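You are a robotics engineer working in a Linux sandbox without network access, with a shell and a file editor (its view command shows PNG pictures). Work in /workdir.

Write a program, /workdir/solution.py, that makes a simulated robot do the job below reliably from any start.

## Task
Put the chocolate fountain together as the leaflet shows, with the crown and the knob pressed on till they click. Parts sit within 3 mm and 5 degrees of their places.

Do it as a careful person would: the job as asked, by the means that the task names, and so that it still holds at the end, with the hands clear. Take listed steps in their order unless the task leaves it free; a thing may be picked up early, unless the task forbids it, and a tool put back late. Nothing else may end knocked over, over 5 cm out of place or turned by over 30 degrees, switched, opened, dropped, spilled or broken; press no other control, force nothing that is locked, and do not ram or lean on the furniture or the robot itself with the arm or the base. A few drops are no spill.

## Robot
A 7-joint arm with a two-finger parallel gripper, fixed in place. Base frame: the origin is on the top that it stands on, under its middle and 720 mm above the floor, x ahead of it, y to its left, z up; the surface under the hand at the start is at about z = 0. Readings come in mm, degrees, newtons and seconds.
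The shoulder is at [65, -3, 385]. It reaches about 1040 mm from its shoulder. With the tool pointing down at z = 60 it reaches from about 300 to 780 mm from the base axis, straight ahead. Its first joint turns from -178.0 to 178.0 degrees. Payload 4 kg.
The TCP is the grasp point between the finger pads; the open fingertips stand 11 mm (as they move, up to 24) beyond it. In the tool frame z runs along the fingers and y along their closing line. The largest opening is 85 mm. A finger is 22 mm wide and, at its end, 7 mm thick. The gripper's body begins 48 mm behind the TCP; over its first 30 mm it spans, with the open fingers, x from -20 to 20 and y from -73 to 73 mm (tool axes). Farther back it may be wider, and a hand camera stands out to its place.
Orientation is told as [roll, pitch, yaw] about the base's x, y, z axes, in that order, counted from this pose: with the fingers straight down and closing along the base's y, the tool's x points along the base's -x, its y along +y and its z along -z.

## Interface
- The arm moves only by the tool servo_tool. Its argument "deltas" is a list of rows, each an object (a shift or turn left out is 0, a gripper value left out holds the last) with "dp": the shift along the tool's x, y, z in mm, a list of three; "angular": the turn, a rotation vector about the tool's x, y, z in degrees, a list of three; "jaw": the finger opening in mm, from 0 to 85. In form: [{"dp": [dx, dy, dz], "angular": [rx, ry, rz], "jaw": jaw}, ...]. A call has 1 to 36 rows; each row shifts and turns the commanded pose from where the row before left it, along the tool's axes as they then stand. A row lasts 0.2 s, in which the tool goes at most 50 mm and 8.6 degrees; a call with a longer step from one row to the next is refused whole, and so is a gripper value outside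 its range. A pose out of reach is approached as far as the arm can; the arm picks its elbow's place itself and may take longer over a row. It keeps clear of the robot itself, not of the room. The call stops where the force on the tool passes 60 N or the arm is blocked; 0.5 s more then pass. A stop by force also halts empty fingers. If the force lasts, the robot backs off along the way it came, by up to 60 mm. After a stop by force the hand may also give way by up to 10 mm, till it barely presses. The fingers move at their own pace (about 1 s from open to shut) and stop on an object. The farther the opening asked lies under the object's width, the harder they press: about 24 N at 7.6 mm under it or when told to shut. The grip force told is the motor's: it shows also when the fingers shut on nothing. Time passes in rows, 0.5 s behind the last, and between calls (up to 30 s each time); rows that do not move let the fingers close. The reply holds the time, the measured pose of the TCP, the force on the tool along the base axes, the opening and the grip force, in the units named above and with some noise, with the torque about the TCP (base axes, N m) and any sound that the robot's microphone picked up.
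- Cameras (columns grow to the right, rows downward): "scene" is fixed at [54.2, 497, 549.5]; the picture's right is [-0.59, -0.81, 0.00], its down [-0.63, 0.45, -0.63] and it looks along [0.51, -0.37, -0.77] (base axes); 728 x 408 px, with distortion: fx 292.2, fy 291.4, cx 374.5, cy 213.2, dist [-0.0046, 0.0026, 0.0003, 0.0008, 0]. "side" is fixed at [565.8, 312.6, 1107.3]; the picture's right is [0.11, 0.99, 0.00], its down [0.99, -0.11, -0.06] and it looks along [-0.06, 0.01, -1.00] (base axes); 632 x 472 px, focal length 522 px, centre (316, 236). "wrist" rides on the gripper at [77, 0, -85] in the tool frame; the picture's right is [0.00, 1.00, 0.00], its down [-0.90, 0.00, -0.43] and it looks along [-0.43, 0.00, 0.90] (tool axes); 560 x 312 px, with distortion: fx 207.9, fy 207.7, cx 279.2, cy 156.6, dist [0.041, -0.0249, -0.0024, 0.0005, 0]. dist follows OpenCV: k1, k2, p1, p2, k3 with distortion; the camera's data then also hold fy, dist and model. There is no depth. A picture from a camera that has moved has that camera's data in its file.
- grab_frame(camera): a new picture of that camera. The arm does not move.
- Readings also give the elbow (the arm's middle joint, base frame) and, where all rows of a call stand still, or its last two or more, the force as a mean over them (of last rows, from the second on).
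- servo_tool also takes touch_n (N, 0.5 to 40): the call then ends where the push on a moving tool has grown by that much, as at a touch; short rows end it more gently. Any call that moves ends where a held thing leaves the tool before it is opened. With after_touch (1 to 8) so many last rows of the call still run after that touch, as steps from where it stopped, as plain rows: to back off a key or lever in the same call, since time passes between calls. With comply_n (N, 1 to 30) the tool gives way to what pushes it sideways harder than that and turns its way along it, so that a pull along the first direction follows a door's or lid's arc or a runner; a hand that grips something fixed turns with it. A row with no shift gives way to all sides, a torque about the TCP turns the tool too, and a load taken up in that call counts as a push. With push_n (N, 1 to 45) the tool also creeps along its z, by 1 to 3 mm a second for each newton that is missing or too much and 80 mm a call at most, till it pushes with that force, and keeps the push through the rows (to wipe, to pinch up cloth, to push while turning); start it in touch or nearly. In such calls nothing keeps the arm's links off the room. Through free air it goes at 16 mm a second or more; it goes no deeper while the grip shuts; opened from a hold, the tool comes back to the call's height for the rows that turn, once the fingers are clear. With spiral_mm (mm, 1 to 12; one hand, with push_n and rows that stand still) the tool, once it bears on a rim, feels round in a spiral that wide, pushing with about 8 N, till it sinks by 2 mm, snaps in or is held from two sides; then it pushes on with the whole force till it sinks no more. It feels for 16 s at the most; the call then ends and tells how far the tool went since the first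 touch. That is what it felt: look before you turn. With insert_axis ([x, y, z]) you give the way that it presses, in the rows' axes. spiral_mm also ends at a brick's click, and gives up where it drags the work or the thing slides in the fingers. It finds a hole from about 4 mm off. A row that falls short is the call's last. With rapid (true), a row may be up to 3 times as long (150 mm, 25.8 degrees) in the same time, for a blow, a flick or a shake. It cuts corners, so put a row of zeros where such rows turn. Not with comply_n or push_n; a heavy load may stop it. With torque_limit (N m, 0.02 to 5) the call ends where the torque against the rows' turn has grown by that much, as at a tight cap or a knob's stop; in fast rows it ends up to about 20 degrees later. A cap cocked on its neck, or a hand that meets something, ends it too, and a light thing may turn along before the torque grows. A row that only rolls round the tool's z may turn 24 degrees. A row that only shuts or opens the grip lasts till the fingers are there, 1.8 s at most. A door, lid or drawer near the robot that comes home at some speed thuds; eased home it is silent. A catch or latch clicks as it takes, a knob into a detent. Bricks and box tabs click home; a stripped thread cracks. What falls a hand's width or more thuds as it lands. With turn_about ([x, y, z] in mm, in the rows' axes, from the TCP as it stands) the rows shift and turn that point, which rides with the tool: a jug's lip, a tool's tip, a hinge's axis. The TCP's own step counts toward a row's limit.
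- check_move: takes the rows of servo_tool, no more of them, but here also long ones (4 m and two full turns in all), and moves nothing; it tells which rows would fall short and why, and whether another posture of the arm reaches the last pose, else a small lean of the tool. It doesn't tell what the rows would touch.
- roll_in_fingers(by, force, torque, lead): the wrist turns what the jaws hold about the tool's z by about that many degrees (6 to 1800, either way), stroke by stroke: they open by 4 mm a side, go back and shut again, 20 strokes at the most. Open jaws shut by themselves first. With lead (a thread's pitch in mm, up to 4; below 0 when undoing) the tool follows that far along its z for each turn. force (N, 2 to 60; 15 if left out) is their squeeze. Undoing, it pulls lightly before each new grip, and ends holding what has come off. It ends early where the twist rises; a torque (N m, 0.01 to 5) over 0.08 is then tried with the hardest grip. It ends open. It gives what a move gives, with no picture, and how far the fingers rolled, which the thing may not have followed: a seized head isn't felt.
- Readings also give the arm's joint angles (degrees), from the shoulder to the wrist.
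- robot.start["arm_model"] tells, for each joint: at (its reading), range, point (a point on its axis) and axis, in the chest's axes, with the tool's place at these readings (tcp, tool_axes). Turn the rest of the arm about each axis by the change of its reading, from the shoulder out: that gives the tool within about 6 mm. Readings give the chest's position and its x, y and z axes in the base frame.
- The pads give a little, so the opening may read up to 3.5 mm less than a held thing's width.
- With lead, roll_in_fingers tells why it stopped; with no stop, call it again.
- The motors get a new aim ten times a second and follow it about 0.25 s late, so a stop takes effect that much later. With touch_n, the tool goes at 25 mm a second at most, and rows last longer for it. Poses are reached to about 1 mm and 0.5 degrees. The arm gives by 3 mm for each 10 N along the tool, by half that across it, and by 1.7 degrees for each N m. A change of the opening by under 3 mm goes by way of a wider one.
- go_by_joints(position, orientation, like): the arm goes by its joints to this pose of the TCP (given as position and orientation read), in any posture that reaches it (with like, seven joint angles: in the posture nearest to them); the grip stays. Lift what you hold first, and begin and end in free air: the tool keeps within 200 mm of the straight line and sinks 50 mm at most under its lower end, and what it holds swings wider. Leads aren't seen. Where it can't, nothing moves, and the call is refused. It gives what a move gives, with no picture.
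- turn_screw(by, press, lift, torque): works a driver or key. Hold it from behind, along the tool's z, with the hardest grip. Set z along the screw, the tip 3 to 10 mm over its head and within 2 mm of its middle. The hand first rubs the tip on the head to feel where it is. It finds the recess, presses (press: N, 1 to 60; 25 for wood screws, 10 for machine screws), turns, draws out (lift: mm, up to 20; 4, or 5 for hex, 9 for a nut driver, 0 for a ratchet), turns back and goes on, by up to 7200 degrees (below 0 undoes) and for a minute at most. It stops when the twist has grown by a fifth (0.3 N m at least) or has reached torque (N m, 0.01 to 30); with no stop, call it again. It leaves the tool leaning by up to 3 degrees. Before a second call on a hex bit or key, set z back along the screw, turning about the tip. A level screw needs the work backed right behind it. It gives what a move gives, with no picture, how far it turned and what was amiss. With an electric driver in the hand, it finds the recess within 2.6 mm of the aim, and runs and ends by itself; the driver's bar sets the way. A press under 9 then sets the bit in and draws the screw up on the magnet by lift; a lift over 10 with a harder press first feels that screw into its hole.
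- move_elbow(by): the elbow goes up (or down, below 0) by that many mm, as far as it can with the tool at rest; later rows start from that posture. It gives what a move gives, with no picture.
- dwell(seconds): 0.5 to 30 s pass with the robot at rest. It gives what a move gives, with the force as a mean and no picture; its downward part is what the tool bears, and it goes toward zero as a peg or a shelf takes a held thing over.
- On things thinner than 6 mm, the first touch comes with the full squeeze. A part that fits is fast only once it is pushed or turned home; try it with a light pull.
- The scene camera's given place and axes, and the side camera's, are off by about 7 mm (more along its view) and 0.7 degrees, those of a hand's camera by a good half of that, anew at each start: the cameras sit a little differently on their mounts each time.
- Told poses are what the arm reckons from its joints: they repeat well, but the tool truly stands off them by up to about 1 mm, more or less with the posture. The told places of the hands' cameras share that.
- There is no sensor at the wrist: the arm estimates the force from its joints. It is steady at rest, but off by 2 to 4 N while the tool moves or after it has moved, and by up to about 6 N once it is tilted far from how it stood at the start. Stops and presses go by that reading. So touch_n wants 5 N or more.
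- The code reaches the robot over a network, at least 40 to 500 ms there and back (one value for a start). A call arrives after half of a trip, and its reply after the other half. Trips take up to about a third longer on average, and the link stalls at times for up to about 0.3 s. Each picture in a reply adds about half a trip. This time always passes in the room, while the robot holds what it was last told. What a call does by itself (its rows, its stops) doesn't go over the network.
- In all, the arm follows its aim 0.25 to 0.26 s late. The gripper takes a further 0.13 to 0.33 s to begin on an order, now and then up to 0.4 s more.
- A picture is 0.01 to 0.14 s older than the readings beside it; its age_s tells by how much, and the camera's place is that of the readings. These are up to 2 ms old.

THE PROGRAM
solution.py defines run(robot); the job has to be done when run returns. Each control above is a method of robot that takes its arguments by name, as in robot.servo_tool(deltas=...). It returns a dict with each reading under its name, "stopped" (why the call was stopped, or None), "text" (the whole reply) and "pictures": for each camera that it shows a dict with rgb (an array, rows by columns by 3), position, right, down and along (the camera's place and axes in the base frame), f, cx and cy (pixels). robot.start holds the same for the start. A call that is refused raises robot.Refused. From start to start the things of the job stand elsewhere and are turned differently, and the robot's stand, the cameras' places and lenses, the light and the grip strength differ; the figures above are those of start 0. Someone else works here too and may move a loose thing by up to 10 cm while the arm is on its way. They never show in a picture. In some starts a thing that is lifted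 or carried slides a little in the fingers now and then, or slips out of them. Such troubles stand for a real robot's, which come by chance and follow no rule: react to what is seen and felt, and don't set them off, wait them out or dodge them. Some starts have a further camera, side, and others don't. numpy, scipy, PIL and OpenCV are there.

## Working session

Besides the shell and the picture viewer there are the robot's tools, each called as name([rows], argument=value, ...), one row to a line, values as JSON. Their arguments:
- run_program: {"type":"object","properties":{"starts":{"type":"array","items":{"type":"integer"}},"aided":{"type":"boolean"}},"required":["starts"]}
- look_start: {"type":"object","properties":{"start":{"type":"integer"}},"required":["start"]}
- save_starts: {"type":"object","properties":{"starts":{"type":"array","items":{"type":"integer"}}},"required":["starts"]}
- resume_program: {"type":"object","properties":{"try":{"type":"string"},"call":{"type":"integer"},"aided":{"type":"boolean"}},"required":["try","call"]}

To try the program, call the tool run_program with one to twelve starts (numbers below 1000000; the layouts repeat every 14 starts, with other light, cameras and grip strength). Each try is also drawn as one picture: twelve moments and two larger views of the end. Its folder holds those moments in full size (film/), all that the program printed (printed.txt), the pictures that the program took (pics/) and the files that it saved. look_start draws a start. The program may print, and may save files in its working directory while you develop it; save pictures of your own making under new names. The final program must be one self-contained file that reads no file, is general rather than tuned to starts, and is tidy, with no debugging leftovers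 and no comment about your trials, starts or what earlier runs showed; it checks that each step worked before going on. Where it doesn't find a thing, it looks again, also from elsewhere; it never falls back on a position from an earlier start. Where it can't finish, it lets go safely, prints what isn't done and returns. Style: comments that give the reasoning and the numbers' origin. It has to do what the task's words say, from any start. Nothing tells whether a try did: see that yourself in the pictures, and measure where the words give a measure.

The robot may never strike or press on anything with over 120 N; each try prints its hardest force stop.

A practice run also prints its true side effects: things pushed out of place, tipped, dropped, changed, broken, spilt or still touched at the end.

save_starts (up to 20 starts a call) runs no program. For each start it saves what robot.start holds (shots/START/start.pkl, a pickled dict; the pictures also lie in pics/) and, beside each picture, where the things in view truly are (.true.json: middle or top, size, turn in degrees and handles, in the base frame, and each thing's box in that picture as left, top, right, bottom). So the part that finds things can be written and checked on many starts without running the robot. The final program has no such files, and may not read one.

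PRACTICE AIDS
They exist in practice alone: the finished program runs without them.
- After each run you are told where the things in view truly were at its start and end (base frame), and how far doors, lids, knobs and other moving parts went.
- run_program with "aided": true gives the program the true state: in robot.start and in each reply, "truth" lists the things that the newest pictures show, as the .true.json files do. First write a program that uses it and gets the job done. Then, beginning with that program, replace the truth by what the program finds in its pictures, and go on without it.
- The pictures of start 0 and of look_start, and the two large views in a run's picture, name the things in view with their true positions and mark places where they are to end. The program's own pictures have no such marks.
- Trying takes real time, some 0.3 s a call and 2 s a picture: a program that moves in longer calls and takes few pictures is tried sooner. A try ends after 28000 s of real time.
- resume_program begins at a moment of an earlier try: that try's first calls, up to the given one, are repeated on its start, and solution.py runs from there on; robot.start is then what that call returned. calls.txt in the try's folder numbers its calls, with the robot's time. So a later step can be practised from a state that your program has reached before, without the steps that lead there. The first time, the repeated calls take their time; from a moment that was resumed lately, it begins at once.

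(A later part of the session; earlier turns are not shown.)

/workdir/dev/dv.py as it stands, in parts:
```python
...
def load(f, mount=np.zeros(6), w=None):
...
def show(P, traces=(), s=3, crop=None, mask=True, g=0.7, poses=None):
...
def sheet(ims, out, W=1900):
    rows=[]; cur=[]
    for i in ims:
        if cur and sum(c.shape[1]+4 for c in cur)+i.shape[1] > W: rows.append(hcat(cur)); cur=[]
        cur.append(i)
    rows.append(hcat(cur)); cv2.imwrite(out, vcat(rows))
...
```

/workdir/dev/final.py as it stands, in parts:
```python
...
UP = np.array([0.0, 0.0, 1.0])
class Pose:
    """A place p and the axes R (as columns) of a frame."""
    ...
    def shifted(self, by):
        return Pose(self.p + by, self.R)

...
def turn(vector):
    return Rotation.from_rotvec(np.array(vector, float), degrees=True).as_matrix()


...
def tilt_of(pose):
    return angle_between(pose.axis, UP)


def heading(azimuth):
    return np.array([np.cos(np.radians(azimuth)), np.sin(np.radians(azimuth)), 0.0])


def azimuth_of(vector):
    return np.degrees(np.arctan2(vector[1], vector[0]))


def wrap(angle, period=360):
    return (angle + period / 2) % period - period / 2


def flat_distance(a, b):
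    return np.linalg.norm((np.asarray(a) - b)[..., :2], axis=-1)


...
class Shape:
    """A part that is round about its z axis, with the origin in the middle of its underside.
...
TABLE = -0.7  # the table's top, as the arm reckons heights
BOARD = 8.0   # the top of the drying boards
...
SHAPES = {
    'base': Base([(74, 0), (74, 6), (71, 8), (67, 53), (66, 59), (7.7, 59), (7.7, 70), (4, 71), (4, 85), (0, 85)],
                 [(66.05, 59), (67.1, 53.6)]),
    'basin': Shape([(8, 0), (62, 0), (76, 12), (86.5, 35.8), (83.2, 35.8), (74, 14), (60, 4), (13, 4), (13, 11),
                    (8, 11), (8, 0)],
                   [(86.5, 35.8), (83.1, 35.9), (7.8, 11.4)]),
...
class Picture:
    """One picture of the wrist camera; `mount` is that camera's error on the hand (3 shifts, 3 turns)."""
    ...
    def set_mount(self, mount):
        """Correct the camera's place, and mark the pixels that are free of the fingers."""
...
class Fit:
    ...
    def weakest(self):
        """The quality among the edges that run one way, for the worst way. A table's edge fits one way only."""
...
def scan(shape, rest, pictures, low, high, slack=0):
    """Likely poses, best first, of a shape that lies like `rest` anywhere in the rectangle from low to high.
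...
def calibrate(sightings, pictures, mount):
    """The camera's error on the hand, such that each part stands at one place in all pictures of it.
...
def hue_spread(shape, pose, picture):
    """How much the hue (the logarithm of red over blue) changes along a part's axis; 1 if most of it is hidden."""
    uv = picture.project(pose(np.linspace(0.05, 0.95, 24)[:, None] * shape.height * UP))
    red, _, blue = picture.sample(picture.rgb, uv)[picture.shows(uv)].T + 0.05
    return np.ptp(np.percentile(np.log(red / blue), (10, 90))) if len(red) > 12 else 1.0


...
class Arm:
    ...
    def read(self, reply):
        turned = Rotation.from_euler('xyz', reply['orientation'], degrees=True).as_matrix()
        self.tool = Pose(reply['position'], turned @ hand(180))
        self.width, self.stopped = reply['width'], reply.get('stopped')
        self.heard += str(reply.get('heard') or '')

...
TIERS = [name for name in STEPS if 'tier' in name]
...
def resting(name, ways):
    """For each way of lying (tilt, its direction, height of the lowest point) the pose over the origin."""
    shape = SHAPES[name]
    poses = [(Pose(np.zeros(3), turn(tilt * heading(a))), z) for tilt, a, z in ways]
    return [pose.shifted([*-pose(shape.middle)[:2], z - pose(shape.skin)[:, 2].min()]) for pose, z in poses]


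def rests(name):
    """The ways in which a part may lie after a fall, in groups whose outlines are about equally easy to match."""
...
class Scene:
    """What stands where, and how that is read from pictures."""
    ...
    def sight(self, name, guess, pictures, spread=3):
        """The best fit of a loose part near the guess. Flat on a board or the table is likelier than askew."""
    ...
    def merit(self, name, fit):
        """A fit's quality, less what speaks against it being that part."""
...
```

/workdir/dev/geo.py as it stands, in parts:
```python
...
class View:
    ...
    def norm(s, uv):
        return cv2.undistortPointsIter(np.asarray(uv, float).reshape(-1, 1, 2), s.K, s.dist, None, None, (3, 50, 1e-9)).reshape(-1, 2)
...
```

View /workdir/v/b.png

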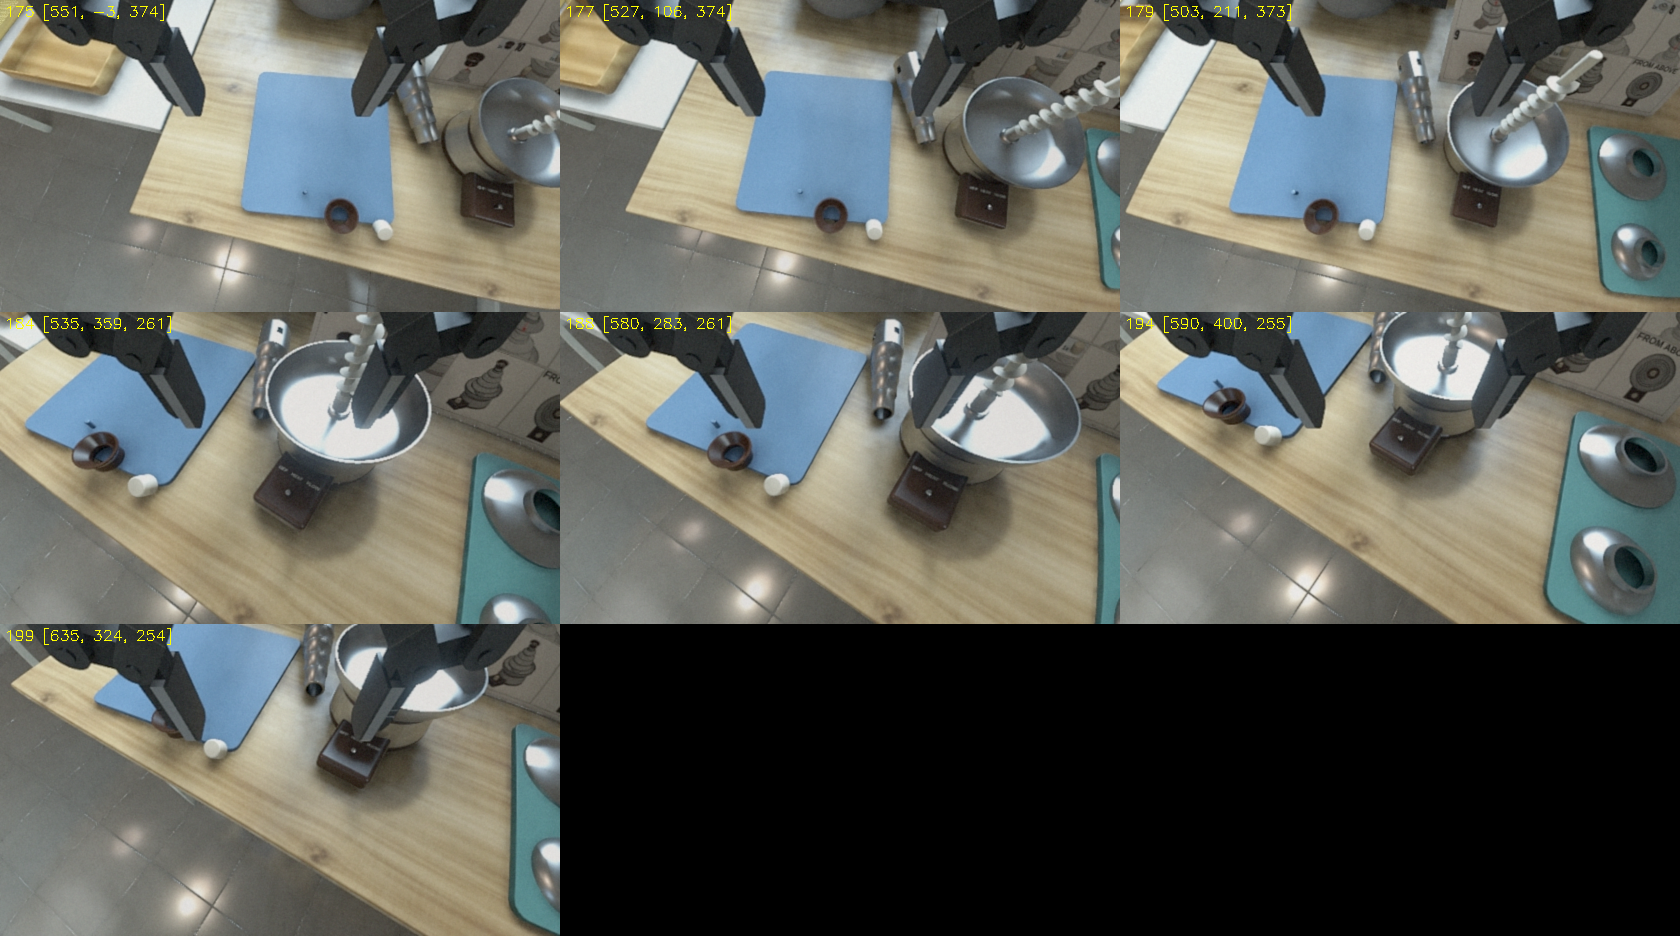

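View /workdir/v/a.png

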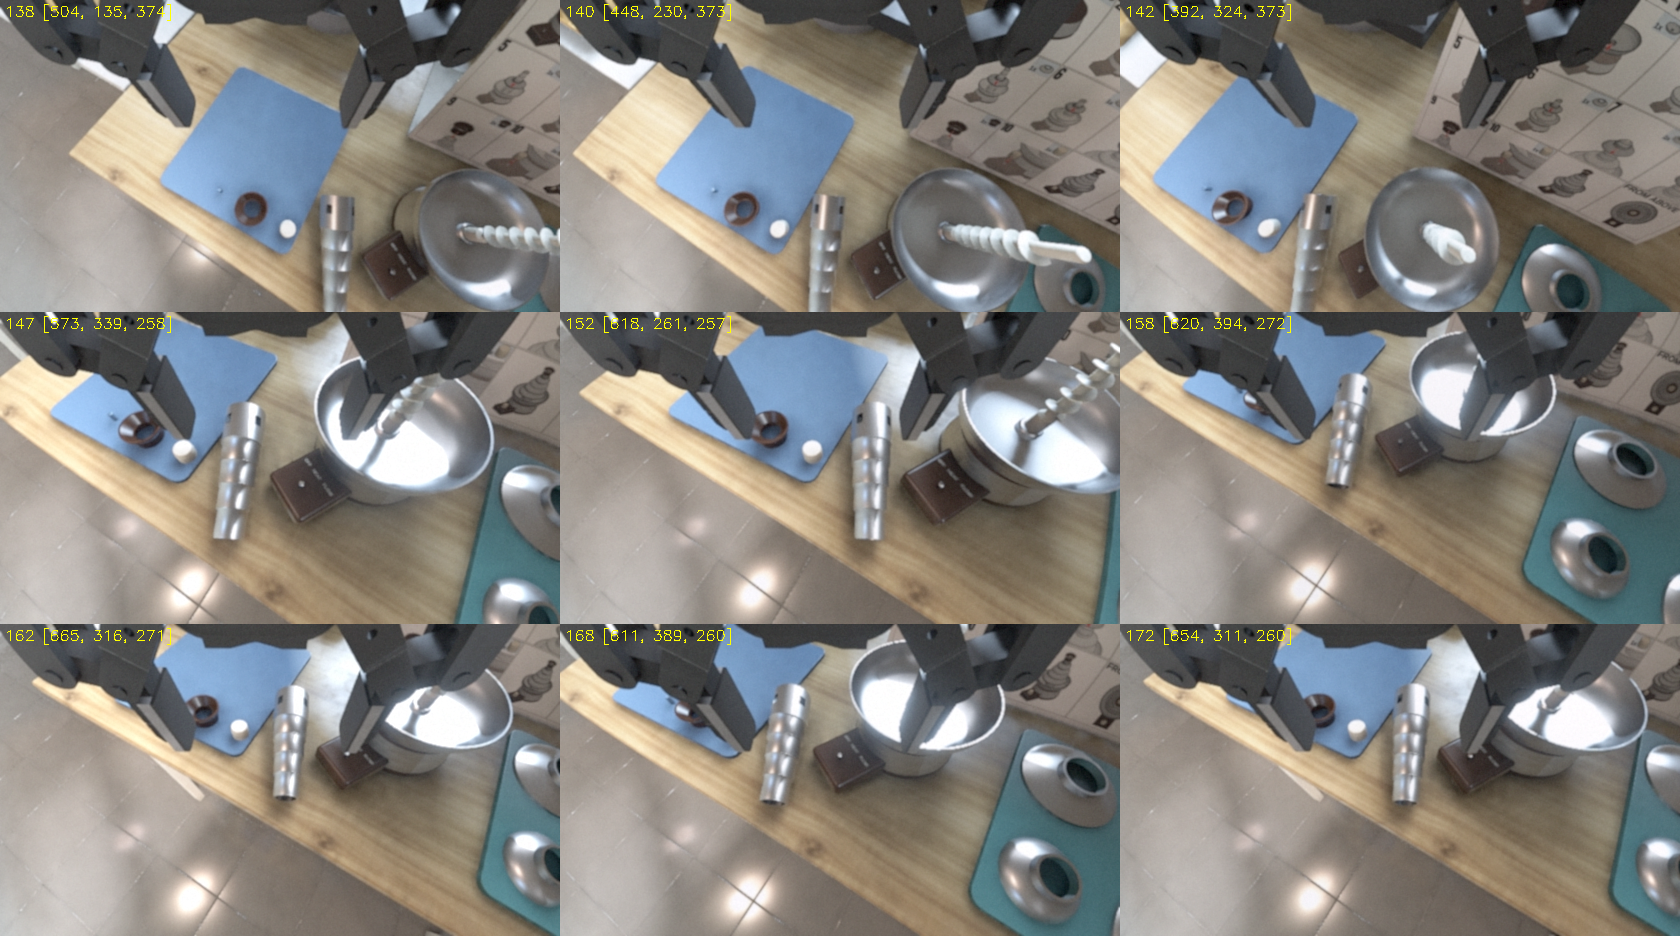

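```bash
cd /workdir && cat > dev/tw.py <<'EOF'
exec(open('/workdir/dev/dv.py').read()); import time
def pic_of(d,n,mount,w=85):
    f=f'/workdir/runs/{d}/pics/{n:03d}_wrist.png'; pic=json.load(open(f[:-3]+'json')); pic['rgb']=cv2.imread(f)[:,:,::-1].copy()
    M=np.array([pic['right'],pic['down'],pic['along']]).T
    Mt=np.array([[0,1,0],[-0.9,0,-0.43],[-0.43,0,0.9]]).T; Mt/=np.linalg.norm(Mt,axis=0)
    u,_,vt=np.linalg.svd(M@Mt.T); R=u@vt; tool=Pose(pic['position']-R@[76.7,-0.2,-83.7],R)
    P=Picture(pic,tool,w,mount); P.raw=pic['rgb']; P.name=f'{d[-3:]} {n}'; return P
CASES={'251':dict(base=(384,335,87),basin=(361,36),tiers=[(330,600),(467,736),(476,599),(316,739)],crown=(499,97),knob=(490,163),far=(175,177,179),close=(184,188)),
       '253':dict(base=(410,362,60),basin=(369,46),tiers=[(345,601),(496,722),(489,584),(347,741)],crown=(512,96),knob=(509,163),far=(138,140,142),close=(147,152))}
def setup(st):
    c=CASES[st]; d='043_start'+st; cache=f'/workdir/dev/m{st}.pkl'
    s=Scene(); x,y,a=c['base']; s.base=Pose(np.r_[x,y,TABLE]-32*heading(a-90),turn(UP*(a-90))); s.built=['basin','auger']
    s.loose={n:Pose([*p,BOARD]) for n,p in zip(TIERS,c['tiers'])}; s.loose['crown']=Pose([*c['crown'],BOARD]); s.loose['knob']=Pose([*c['knob'],BOARD])
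    if os.path.exists(cache): mount=pickle.load(open(cache,'rb'))
    else:
        mount=np.zeros(6); P=[pic_of(d,n,mount) for n in (5,8,10,13,15,20,26,32)]
        S=[(SHAPES[n],p) for n,p in s.loose.items() if n!='knob']+[(SHAPES['basin'],Pose([*c['basin'],BOARD]))]
        for _ in range(3):
            mount,S=calibrate(S,P,mount)
            for p in P: p.set_mount(mount)
        pickle.dump(mount,open(cache,'wb'))
    return d,c,s,mount
EOF
cat > dev/tw1.py <<'EOF'
exec(open('/workdir/dev/tw.py').read())
st=sys.argv[1]; d,c,s,mount=setup(st); print(mount.round(2))
sh=SHAPES['tower']
mid={'251':(330,218),'253':(497,243)}[st]
far=[pic_of(d,n,mount) for n in c['far']]; close=[pic_of(d,n,mount) for n in c['close']]
ways=rests('tower')[1]
ims=[]
for P in far+close:
    t0=time.time()
    F=sorted([(sc,p) for rest in resting('tower',ways) for sc,p in scan(sh,rest,[P],np.array(mid)-40,np.array(mid)+40,slack=1)[:2]],key=lambda x:-x[0])[:5]
    print(P.name,[(round(float(sc),2),p(sh.middle).round().astype(int).tolist(),round(azimuth_of(p.axis)),round(float(hue_spread(sh,p,P)),2)) for sc,p in F],f'{time.time()-t0:.1f}')
    fits=[s.sight('tower',p,[P]) for _,p in F]
    print('   ',[(f.pose(sh.middle).round().astype(int).tolist(),round(tilt_of(f.pose)),round(float(f.quality),2),round(float(f.weakest()),2),round(float(f.share),2),round(float(s.merit('tower',f)),2)) for f in fits])
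    f=max(fits,key=lambda f:f.quality); ims.append(show(P,f.traces,s=4,crop='auto'))
sheet(ims,f'/workdir/v/t{st}.png')
EOF
export OMP_NUM_THREADS=1 OPENBLAS_NUM_THREADS=1; time (python3 dev/tw1.py 251 > /tmp/a251 2>&1 & python3 dev/tw1.py 253 > /tmp/a253 2>&1; wait); cat /tmp/a251 /tmp/a253; python3 -c "
import cv2,numpy as np
a,b=cv2.imread('v/t251.png'),cv2.imread('v/t253.png');w=max(a.shape[1],b.shape[1]);cv2.imwrite('v/a.png',np.vstack([np.pad(i,((0,0),(0,w-i.shape[1]),(0,0))) for i in (a,b)]))"
```

```text
[-0.54 -1.74 -0.14 -0.52 -0.16 -0.13]
251 175 [(0.16, [331, 217, 27], 102, 0.48), (0.16, [311, 237, 28], 122, 0.42), (0.16, [301, 193, 28], 26, 0.19), (0.15, [303, 239, 28], 118, 0.34), (0.15, [301, 191, 28], 30, 0.2)] 0.7
    [([331, 217, 27], 94, 0.22, 0.17, 0.7, 0.22), ([311, 236, 27], 94, 0.16, 0.13, 0.96, 0.16), ([297, 193, 29], 95, 0.27, 0.13, 0.74, 0.26), ([302, 240, 29], 94, 0.17, 0.13, 0.93, 0.17), ([298, 190, 28], 95, 0.27, 0.15, 0.75, 0.27)]
251 177 [(0.24, [313, 239, 28], -86, 0.3), (0.23, [291, 237, 28], -90, 0.39), (0.22, [291, 237, 28], -86, 0.37), (0.22, [355, 245, 28], -94, 0.46), (0.22, [351, 245, 27], -82, 0.44)] 0.7
    [([312, 240, 28], 94, 0.19, 0.05, 0.58, 0.1), ([291, 237, 27], 94, 0.24, 0.06, 0.55, 0.11), ([291, 237, 27], 95, 0.26, 0.07, 0.55, 0.14), ([353, 246, 28], 94, 0.2, 0.09, 0.68, 0.19), ([350, 245, 27], 94, 0.24, 0.08, 0.72, 0.16)]
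251 179 [(0.27, [307, 245, 27], 102, 0.19), (0.26, [353, 251, 27], 102, 0.47), (0.24, [305, 245, 27], 106, 0.15), (0.24, [293, 185, 28], -94, 0.6), (0.24, [291, 243, 27], 106, 0.2)] 0.7
    [([308, 244, 26], 94, 0.47, 0.05, 0.59, 0.1), ([354, 251, 27], 94, 0.49, 0.06, 0.59, 0.12), ([304, 243, 28], 94, 0.26, 0.12, 0.6, 0.24), ([293, 186, 27], 94, 0.22, 0.09, 0.84, 0.17), ([292, 240, 27], 94, 0.19, 0.06, 0.63, 0.12)]
251 184 [(0.23, [299, 207, 27], 22, 0.14), (0.22, [301, 203, 28], 26, 0.08), (0.21, [323, 245, 27], -78, 0.33), (0.21, [353, 245, 27], -78, 0.45), (0.21, [297, 243, 27], -126, 0.23)] 0.7
    [([298, 205, 27], 94, 0.39, 0.3, 0.7, 0.39), ([298, 205, 27], 94, 0.38, 0.28, 0.71, 0.38), ([322, 246, 27], 94, 0.15, 0.04, 0.32, 0.09), ([353, 243, 29], 94, 0.19, 0.05, 0.44, 0.1), ([298, 243, 27], 94, 0.22, 0.15, 0.26, 0.0)]
251 188 [(0.37, [299, 205, 27], 22, 0.12), (0.26, [323, 257, 28], -94, 0.28), (0.26, [301, 203, 28], 26, 0.23), (0.26, [311, 257, 27], -98, 0.19), (0.24, [297, 209, 27], 18, 0.14)] 0.7
    [([297, 203, 26], 94, 0.42, 0.36, 1.0, 0.42), ([324, 255, 27], 94, 0.12, 0.03, 0.56, 0.05), ([298, 203, 26], 94, 0.39, 0.3, 1.0, 0.39), ([311, 253, 27], 94, 0.15, 0.07, 0.47, 0.14), ([296, 208, 27], 94, 0.22, 0.19, 1.0, 0.22)]
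[-7.67  5.47 -2.86 -0.23 -0.09 -0.32]
253 138 [(0.28, [498, 244, 28], 26, 0.2), (0.24, [516, 232, 28], -90, 0.45), (0.24, [508, 230, 28], -86, 0.42), (0.23, [462, 264, 28], -86, 0.38), (0.23, [500, 230, 27], -78, 0.46)] 0.7
    [([497, 243, 23], 95, 0.35, 0.26, 0.87, 0.35), ([518, 232, 27], 94, 0.24, 0.11, 0.89, 0.23), ([509, 231, 27], 94, 0.2, 0.14, 1.0, 0.2), ([464, 262, 28], 96, 0.34, 0.06, 0.98, 0.11), ([503, 226, 26], 94, 0.17, 0.06, 0.96, 0.12)]
253 140 [(0.26, [488, 230, 27], -70, 0.42), (0.26, [458, 224, 28], 118, 0.83), (0.26, [468, 226, 27], 126, 0.36), (0.26, [478, 228, 28], -58, 0.35), (0.25, [464, 228, 27], 114, 0.7)] 1.0
    [([487, 228, 27], 94, 0.24, 0.1, 1.0, 0.21), ([457, 223, 27], 93, 0.32, 0.07, 1.0, 0.15), ([470, 225, 28], 94, 0.21, 0.07, 1.0, 0.15), ([477, 227, 27], 94, 0.2, 0.11, 0.96, 0.2), ([464, 227, 29], 94, 0.27, 0.07, 1.0, 0.14)]
253 142 [(0.26, [466, 232, 27], -54, 0.36), (0.25, [492, 246, 27], -54, 0.43), (0.25, [468, 232, 28], -58, 0.35), (0.24, [462, 228, 27], -50, 0.38), (0.23, [492, 248, 28], -58, 0.43)] 0.9
    [([465, 233, 28], 93, 0.21, 0.16, 0.7, 0.21), ([492, 246, 27], 94, 0.17, 0.1, 0.73, 0.17), ([469, 233, 28], 94, 0.17, 0.14, 0.69, 0.17), ([461, 229, 27], 94, 0.17, 0.14, 0.79, 0.17), ([491, 249, 27], 94, 0.2, 0.11, 0.72, 0.2)]
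253 147 [(0.22, [502, 246, 28], 26, 0.11), (0.21, [464, 278, 27], 70, 0.31), (0.2, [496, 246, 27], 114, 0.52), (0.2, [464, 278, 27], 66, 0.32), (0.2, [502, 242, 28], 30, 0.17)] 0.8
    [([498, 243, 24], 95, 0.4, 0.31, 1.0, 0.4), ([461, 278, 28], 93, 0.24, 0.16, 1.0, 0.24), ([495, 244, 27], 94, 0.18, 0.09, 0.96, 0.17), ([462, 275, 28], 93, 0.27, 0.12, 1.0, 0.23), ([498, 242, 23], 95, 0.32, 0.15, 1.0, 0.29)]
253 152 [(0.22, [500, 242, 28], 26, 0.2), (0.22, [472, 228, 27], -54, 0.41), (0.21, [466, 222, 27], -50, 0.52), (0.21, [500, 210, 28], -58, 0.85), (0.2, [524, 216, 28], 178, 0.59)] 0.7
    [([497, 243, 24], 96, 0.33, 0.25, 1.0, 0.33), ([471, 227, 29], 94, 0.19, 0.12, 0.9, 0.19), ([465, 221, 29], 93, 0.17, 0.08, 0.91, 0.15), ([497, 210, 29], 94, 0.2, 0.06, 0.94, 0.11), ([523, 217, 29], 92, 0.28, 0.09, 1.0, 0.19)]
real	0m7.547s
user	0m13.578s
sys	0m0.221s
```

View /workdir/v/a.png

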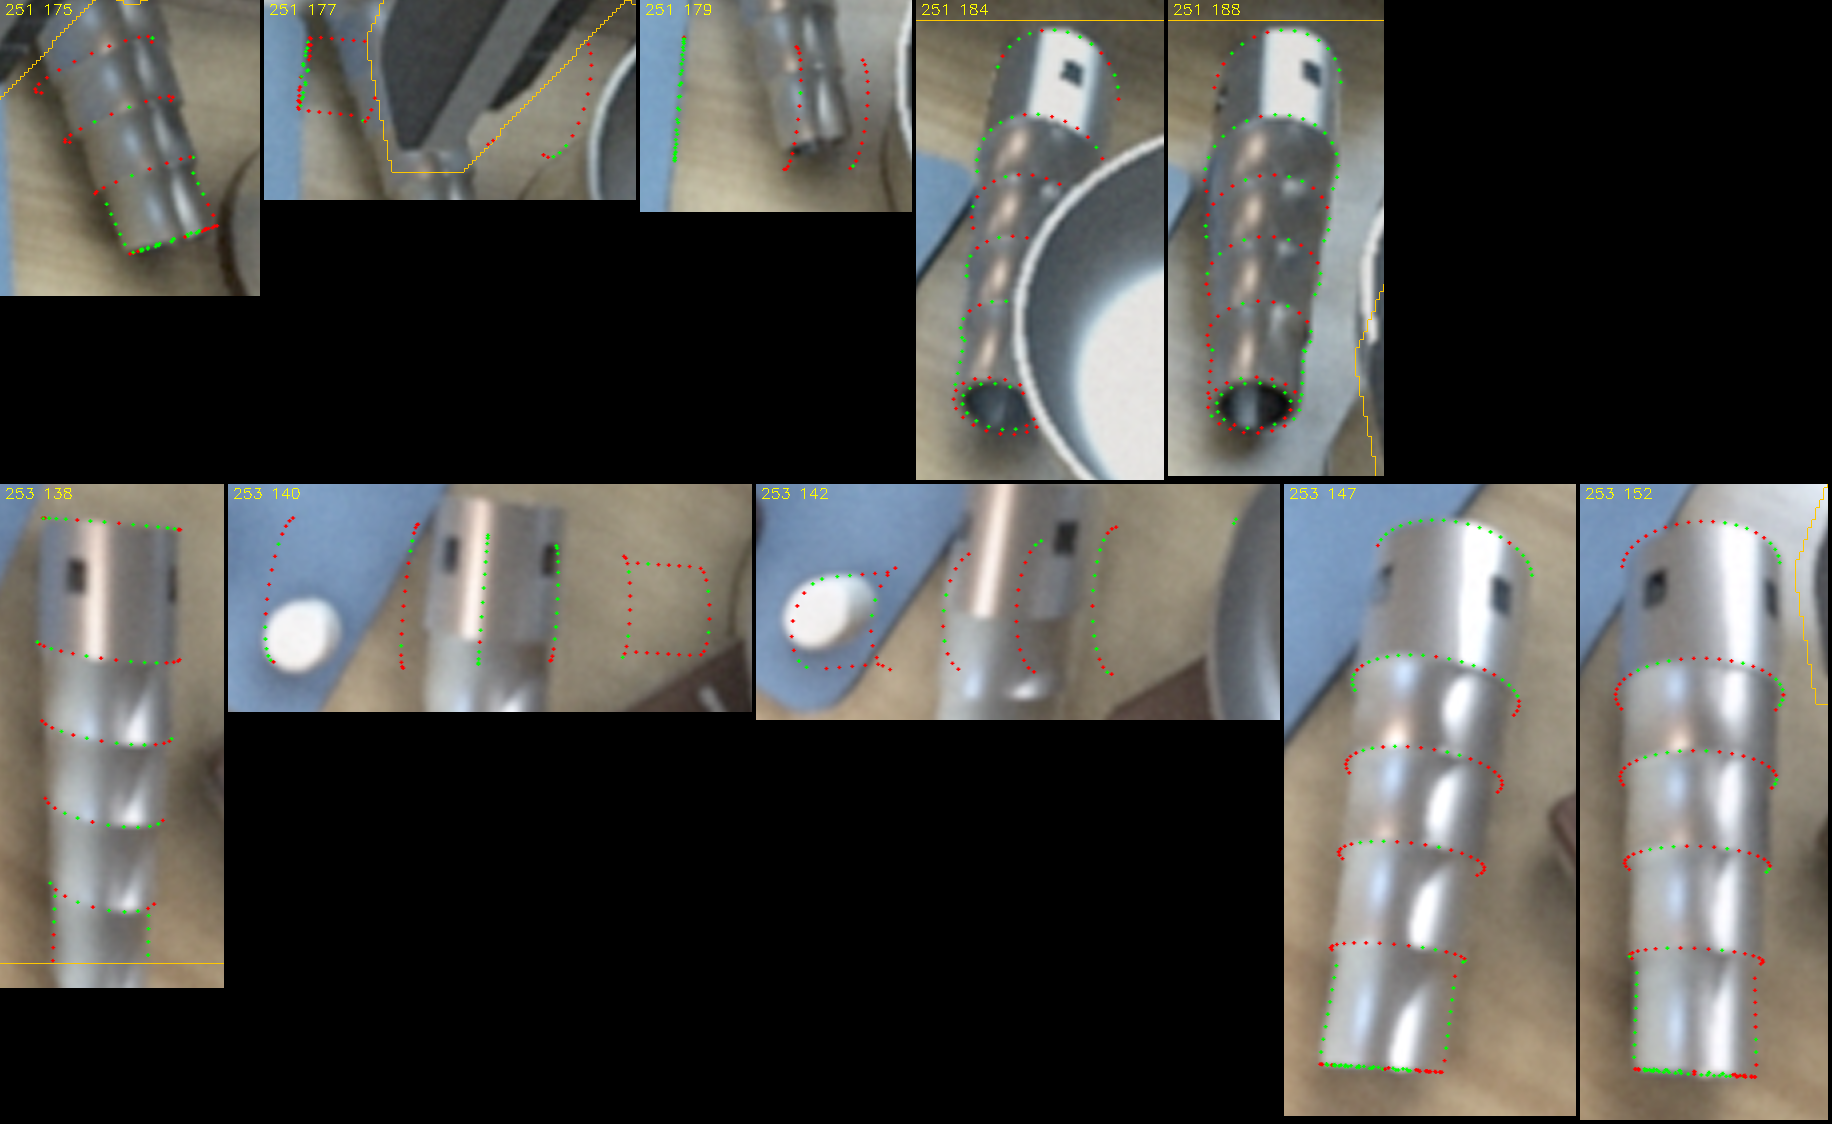

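```bash
cd /workdir && cat > dev/tw2.py <<'EOF'
exec(open('/workdir/dev/tw.py').read())
T=SHAPES['tower']; sec=[(13.5, 0), (27, 0), (27, 49), (24.5, 51), (24.5, 77), (22, 79), (22, 105), (19.5, 107),(19.5, 133), (17, 135), (16.55, 164.8), (13.45, 164.8), (13.5, 0)]
sides=[((17, 135), (17, 165)), ((19.5, 107), (19.5, 133)), ((22, 79), (22, 105)),((24.5, 51), (24.5, 77)), ((27, 0), (27, 49))]
V={'old':T,'all':Shape(sec,T.rings,sides),'2x':Shape(sec,T.rings,2*sides),'ends':Shape(sec,[(16.55,164.8),(27.1,48.8),(27,-0.3)],sides),'ends2':Shape(sec,[(16.55,164.8),(27.1,48.8),(27,-0.3)],2*sides)}
st=sys.argv[1]; d,c,s,mount=setup(st)
mid,az={'251':((298,204),22),'253':((497,243),26)}[st]
pics=[pic_of(d,n,mount) for n in c['far']+c['close']]
ways=rests('tower')[1]; ims=[]
for k,sh in V.items():
    SHAPES['tower']=sh; print(k)
    true=resting('tower',[(94,az,0)])[0].shifted([*mid,0])
    for P in pics:
        F=sorted([(sc,p) for rest in resting('tower',ways) for sc,p in scan(sh,rest,[P],np.array(mid)-80,np.array(mid)+80,slack=1)[:3]],key=lambda x:-x[0])
        ok=lambda p: flat_distance(p(sh.middle),mid+(0,))<12 and abs(wrap(azimuth_of(p.axis)-az))<7
        F=[(sc,p) for sc,p in F[:150] if hue_spread(sh,p,P)<0.3]
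        rank=[i for i,(sc,p) in enumerate(F) if ok(p)][:1]
        false=[s.sight('tower',p,[P]) for _,p in [x for x in F if flat_distance(x[1](sh.middle),mid+(0,))>15 or abs(wrap(azimuth_of(x[1].axis)-az))>15][:4]]
        f=s.sight('tower',true,[P])
        print('  ',P.name,'rank',rank,'hue',round(float(hue_spread(sh,f.pose,P)),2),f.pose(sh.middle).round().astype(int).tolist(),'q %.2f weak %.2f merit %.2f'%(f.quality,f.weakest(),s.merit('tower',f)),'false',[round(float(s.merit('tower',g)),2) for g in false],flush=True)
        if k=='ends': ims.append(show(P,f.traces,s=4,crop='auto'))
sheet(ims,f'/workdir/v/t{st}.png')
EOF
export OMP_NUM_THREADS=1 OPENBLAS_NUM_THREADS=1; time (python3 dev/tw2.py 251 > /tmp/a251 2>&1 & python3 dev/tw2.py 253 > /tmp/a253 2>&1; wait); cat /tmp/a251 /tmp/a253; python3 -c "
import cv2,numpy as np
a,b=cv2.imread('v/t251.png'),cv2.imread('v/t253.png');w=max(a.shape[1],b.shape[1]);cv2.imwrite('v/a.png',np.vstack([np.pad(i,((0,0),(0,w-i.shape[1]),(0,0))) for i in (a,b)]))"
python3 - <<'EOF'
import pickle,glob,numpy as np
for f in sorted(glob.glob('/workdir/runs/*/meta.pkl')):
    M=pickle.load(open(f,'rb')); L=[]
    for m in M:
        t=[x for x in m.get('truth') or [] if x['name']=='fountain tower']
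        if t and 60<t[0].get('tilt',0)<120 and not m['held'] and t[0]['centre'][2]>0: L.append((m['n'],np.round(t[0]['centre']).astype(int).tolist(),int(m['tool'][0][2])))
    if L: print(f.split('/')[-2],len(L),L[:7])
EOF
```

```text
old
   251 175 rank [] hue 0.47 [297, 204, 25] q 0.10 weak 0.07 merit 0.10 false [0.22, 0.17, 0.1, 0.19]
   251 177 rank [] hue 1.0 [299, 200, 24] q 0.12 weak 0.04 merit 0.09 false [0.24, 0.22, 0.16, 0.12]
   251 179 rank [12] hue 0.65 [299, 202, 24] q 0.13 weak 0.05 merit 0.10 false [0.06, 0.07, 0.08, 0.07]
   251 184 rank [0] hue 0.6 [297, 206, 25] q 0.10 weak 0.04 merit 0.08 false [0.0, 0.0, 0.0, 0.22]
   251 188 rank [0] hue 0.57 [296, 206, 25] q 0.18 weak 0.11 merit 0.18 false [0.11, 0.09, 0.08, 0.03]
all
   251 175 rank [1] hue 0.44 [298, 205, 24] q 0.09 weak 0.05 merit 0.09 false [0.16, 0.16, 0.17, 0.09]
   251 177 rank [] hue 1.0 [299, 200, 24] q 0.10 weak 0.05 merit 0.10 false [0.2, 0.21, 0.12, 0.21]
   251 179 rank [0] hue 0.65 [299, 203, 24] q 0.11 weak 0.06 merit 0.11 false [0.15, 0.15, 0.17, 0.22]
   251 184 rank [0] hue 0.61 [296, 205, 25] q 0.11 weak 0.07 merit 0.11 false [0.15, 0.23, 0.18, 0.15]
   251 188 rank [0] hue 0.57 [296, 206, 25] q 0.15 weak 0.09 merit 0.15 false [0.23, 0.19, 0.23, 0.21]
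2x
   251 175 rank [2] hue 0.42 [299, 206, 24] q 0.08 weak 0.05 merit 0.08 false [0.27, 0.28, 0.18, 0.33]
   251 177 rank [] hue 1.0 [299, 200, 24] q 0.09 weak 0.05 merit 0.09 false [0.1, 0.12, 0.13, 0.11]
   251 179 rank [0] hue 0.67 [301, 204, 22] q 0.10 weak 0.06 merit 0.10 false [0.16, 0.17, 0.13, 0.21]
   251 184 rank [0] hue 0.61 [296, 206, 26] q 0.11 weak 0.09 merit 0.11 false [0.1, 0.0, 0.0, 0.23]
   251 188 rank [0] hue 0.57 [296, 206, 25] q 0.13 weak 0.09 merit 0.13 false [0.16, 0.23, 0.26, 0.24]
ends
   251 175 rank [1] hue 0.51 [298, 203, 24] q 0.09 weak 0.03 merit 0.07 false [0.29, 0.2, 0.2, 0.16]
   251 177 rank [] hue 1.0 [298, 206, 24] q 0.07 weak 0.05 merit 0.07 false [0.25, 0.0, 0.25, 0.16]
   251 179 rank [0] hue 0.64 [298, 203, 25] q 0.06 weak 0.05 merit 0.06 false [0.12, 0.18, 0.33, 0.08]
   251 184 rank [0] hue 0.66 [297, 204, 26] q 0.09 weak 0.05 merit 0.09 false [0.26, 0.0, 0.0, 0.0]
   251 188 rank [0] hue 0.54 [297, 205, 25] q 0.11 weak 0.08 merit 0.11 false [0.33, 0.28, 0.12, 0.2]
ends2
   251 175 rank [1] hue 0.5 [298, 203, 24] q 0.10 weak 0.03 merit 0.06 false [0.3, 0.21, 0.34, 0.32]
   251 177 rank [8] hue 1.0 [299, 206, 24] q 0.06 weak 0.05 merit 0.06 false [0.2, 0.19, 0.13, 0.25]
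   251 179 rank [0] hue 0.67 [302, 204, 22] q 0.08 weak 0.07 merit 0.08 false [0.19, 0.15, 0.2, 0.17]
   251 184 rank [0] hue 0.66 [297, 204, 26] q 0.08 weak 0.05 merit 0.08 false [0.28, 0.13, 0.26, 0.0]
   251 188 rank [0] hue 0.55 [297, 205, 25] q 0.10 weak 0.09 merit 0.10 false [0.3, 0.12, 0.31, 0.15]
old
   253 138 rank [0] hue 0.48 [496, 245, 25] q 0.16 weak 0.09 merit 0.16 false [0.27, 0.18, 0.27, 0.06]
   253 140 rank [10] hue 0.77 [497, 234, 24] q 0.20 weak 0.09 merit 0.18 false [0.19, 0.31, 0.3, 0.3]
   253 142 rank [3] hue 0.71 [499, 242, 25] q 0.15 weak 0.05 merit 0.11 false [0.32, 0.18, 0.21, 0.2]
   253 147 rank [0] hue 0.83 [500, 240, 25] q 0.17 weak 0.13 merit 0.17 false [0.22, 0.17, 0.28, 0.24]
   253 152 rank [0] hue 0.48 [496, 244, 23] q 0.17 weak 0.15 merit 0.17 false [0.22, 0.28, 0.21, 0.15]
all
   253 138 rank [0] hue 0.48 [500, 243, 25] q 0.12 weak 0.07 merit 0.12 false [0.14, 0.15, 0.12, 0.18]
   253 140 rank [0] hue 0.76 [496, 234, 24] q 0.16 weak 0.09 merit 0.16 false [0.24, 0.12, 0.24, 0.11]
   253 142 rank [0] hue 0.71 [494, 239, 24] q 0.17 weak 0.11 merit 0.17 false [0.24, 0.14, 0.16, 0.15]
   253 147 rank [0] hue 0.83 [500, 240, 25] q 0.13 weak 0.10 merit 0.13 false [0.2, 0.18, 0.24, 0.21]
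   253 152 rank [0] hue 0.49 [496, 244, 23] q 0.14 weak 0.09 merit 0.14 false [0.19, 0.0, 0.08, 0.17]
2x
   253 138 rank [0] hue 0.48 [500, 243, 25] q 0.11 weak 0.07 merit 0.11 false [0.14, 0.2, 0.25, 0.19]
   253 140 rank [0] hue 0.76 [496, 234, 24] q 0.15 weak 0.10 merit 0.15 false [0.16, 0.12, 0.1, 0.17]
   253 142 rank [0] hue 0.73 [496, 240, 25] q 0.14 weak 0.11 merit 0.14 false [0.26, 0.22, 0.14, 0.21]
   253 147 rank [0] hue 0.81 [500, 240, 24] q 0.12 weak 0.09 merit 0.12 false [0.22, 0.15, 0.19, 0.2]
   253 152 rank [0] hue 0.48 [496, 243, 24] q 0.11 weak 0.08 merit 0.11 false [0.09, 0.23, 0.2, 0.18]
ends
   253 138 rank [0] hue 0.45 [498, 246, 25] q 0.08 weak 0.06 merit 0.08 false [0.23, 0.22, 0.24, 0.23]
   253 140 rank [0] hue 0.59 [494, 239, 24] q 0.14 weak 0.09 merit 0.14 false [0.24, 0.16, 0.28, 0.29]
   253 142 rank [0] hue 0.66 [501, 243, 25] q 0.14 weak 0.08 merit 0.14 false [0.31, 0.16, 0.25, 0.27]
   253 147 rank [0] hue 0.67 [497, 246, 24] q 0.11 weak 0.09 merit 0.11 false [0.21, 0.18, 0.18, 0.13]
   253 152 rank [0] hue 0.58 [498, 242, 24] q 0.11 weak 0.10 merit 0.11 false [0.17, 0.23, 0.2, 0.0]
ends2
   253 138 rank [0] hue 0.54 [493, 242, 24] q 0.09 weak 0.08 merit 0.09 false [0.23, 0.24, 0.18, 0.26]
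   253 140 rank [0] hue 0.6 [494, 239, 24] q 0.12 weak 0.09 merit 0.12 false [0.24, 0.18, 0.27, 0.3]
   253 142 rank [0] hue 0.73 [496, 241, 24] q 0.13 weak 0.10 merit 0.13 false [0.17, 0.27, 0.11, 0.29]
   253 147 rank [0] hue 0.67 [497, 246, 24] q 0.10 weak 0.08 merit 0.10 false [0.14, 0.17, 0.16, 0.12]
   253 152 rank [0] hue 0.59 [498, 242, 24] q 0.10 weak 0.09 merit 0.10 false [0.19, 0.11, 0.17, 0.13]
013_start29 24 [(86, [442, 202, 30], 277), (88, [442, 202, 30], 279), (90, [442, 202, 30], 277), (92, [442, 202, 30], 276), (94, [442, 202, 30], 278), (96, [442, 202, 30], 277), (99, [442, 202, 30], 277)]
013_start30 30 [(100, [448, -23, 33], 278), (102, [448, -23, 33], 277), (104, [448, -23, 33], 277), (106, [448, -23, 33], 277), (108, [448, -23, 33], 278), (110, [448, -23, 33], 278), (113, [448, -23, 33], 278)]
015_start38 55 [(277, [475, 159, 66], 218), (280, [475, 159, 66], 277), (282, [475, 159, 66], 277), (284, [475, 159, 66], 278), (287, [475, 159, 66], 278), (289, [475, 159, 66], 278), (291, [475, 159, 66], 278)]
018_start60 9 [(104, [348, 81, 33], 218), (107, [348, 81, 33], 277), (109, [348, 81, 33], 278), (111, [348, 81, 33], 278), (114, [348, 81, 33], 183), (118, [348, 81, 33], 184), (123, [348, 81, 33], 277)]
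030_start114 160 [(332, [354, 254, 24], 278), (334, [354, 254, 24], 278), (336, [354, 254, 24], 277), (338, [354, 254, 24], 278), (340, [354, 254, 24], 278), (342, [354, 254, 24], 278), (344, [354, 254, 24], 277)]
030_start116 130 [(546, [458, 344, 122], 279), (548, [458, 344, 122], 277), (550, [458, 344, 122], 278), (552, [458, 344, 122], 278), (556, [450, 333, 117], 134), (560, [450, 333, 117], 132), (566, [450, 333, 117], 183)]
042_start319 19 [(164, [420, 147, 32], 280), (166, [420, 147, 32], 278), (168, [420, 147, 32], 278), (170, [420, 147, 32], 277), (174, [420, 147, 32], 182), (178, [420, 147, 32], 182), (183, [420, 147, 32], 278)]
real	1m25.584s
user	2m44.673s
sys	0m0.304s
```

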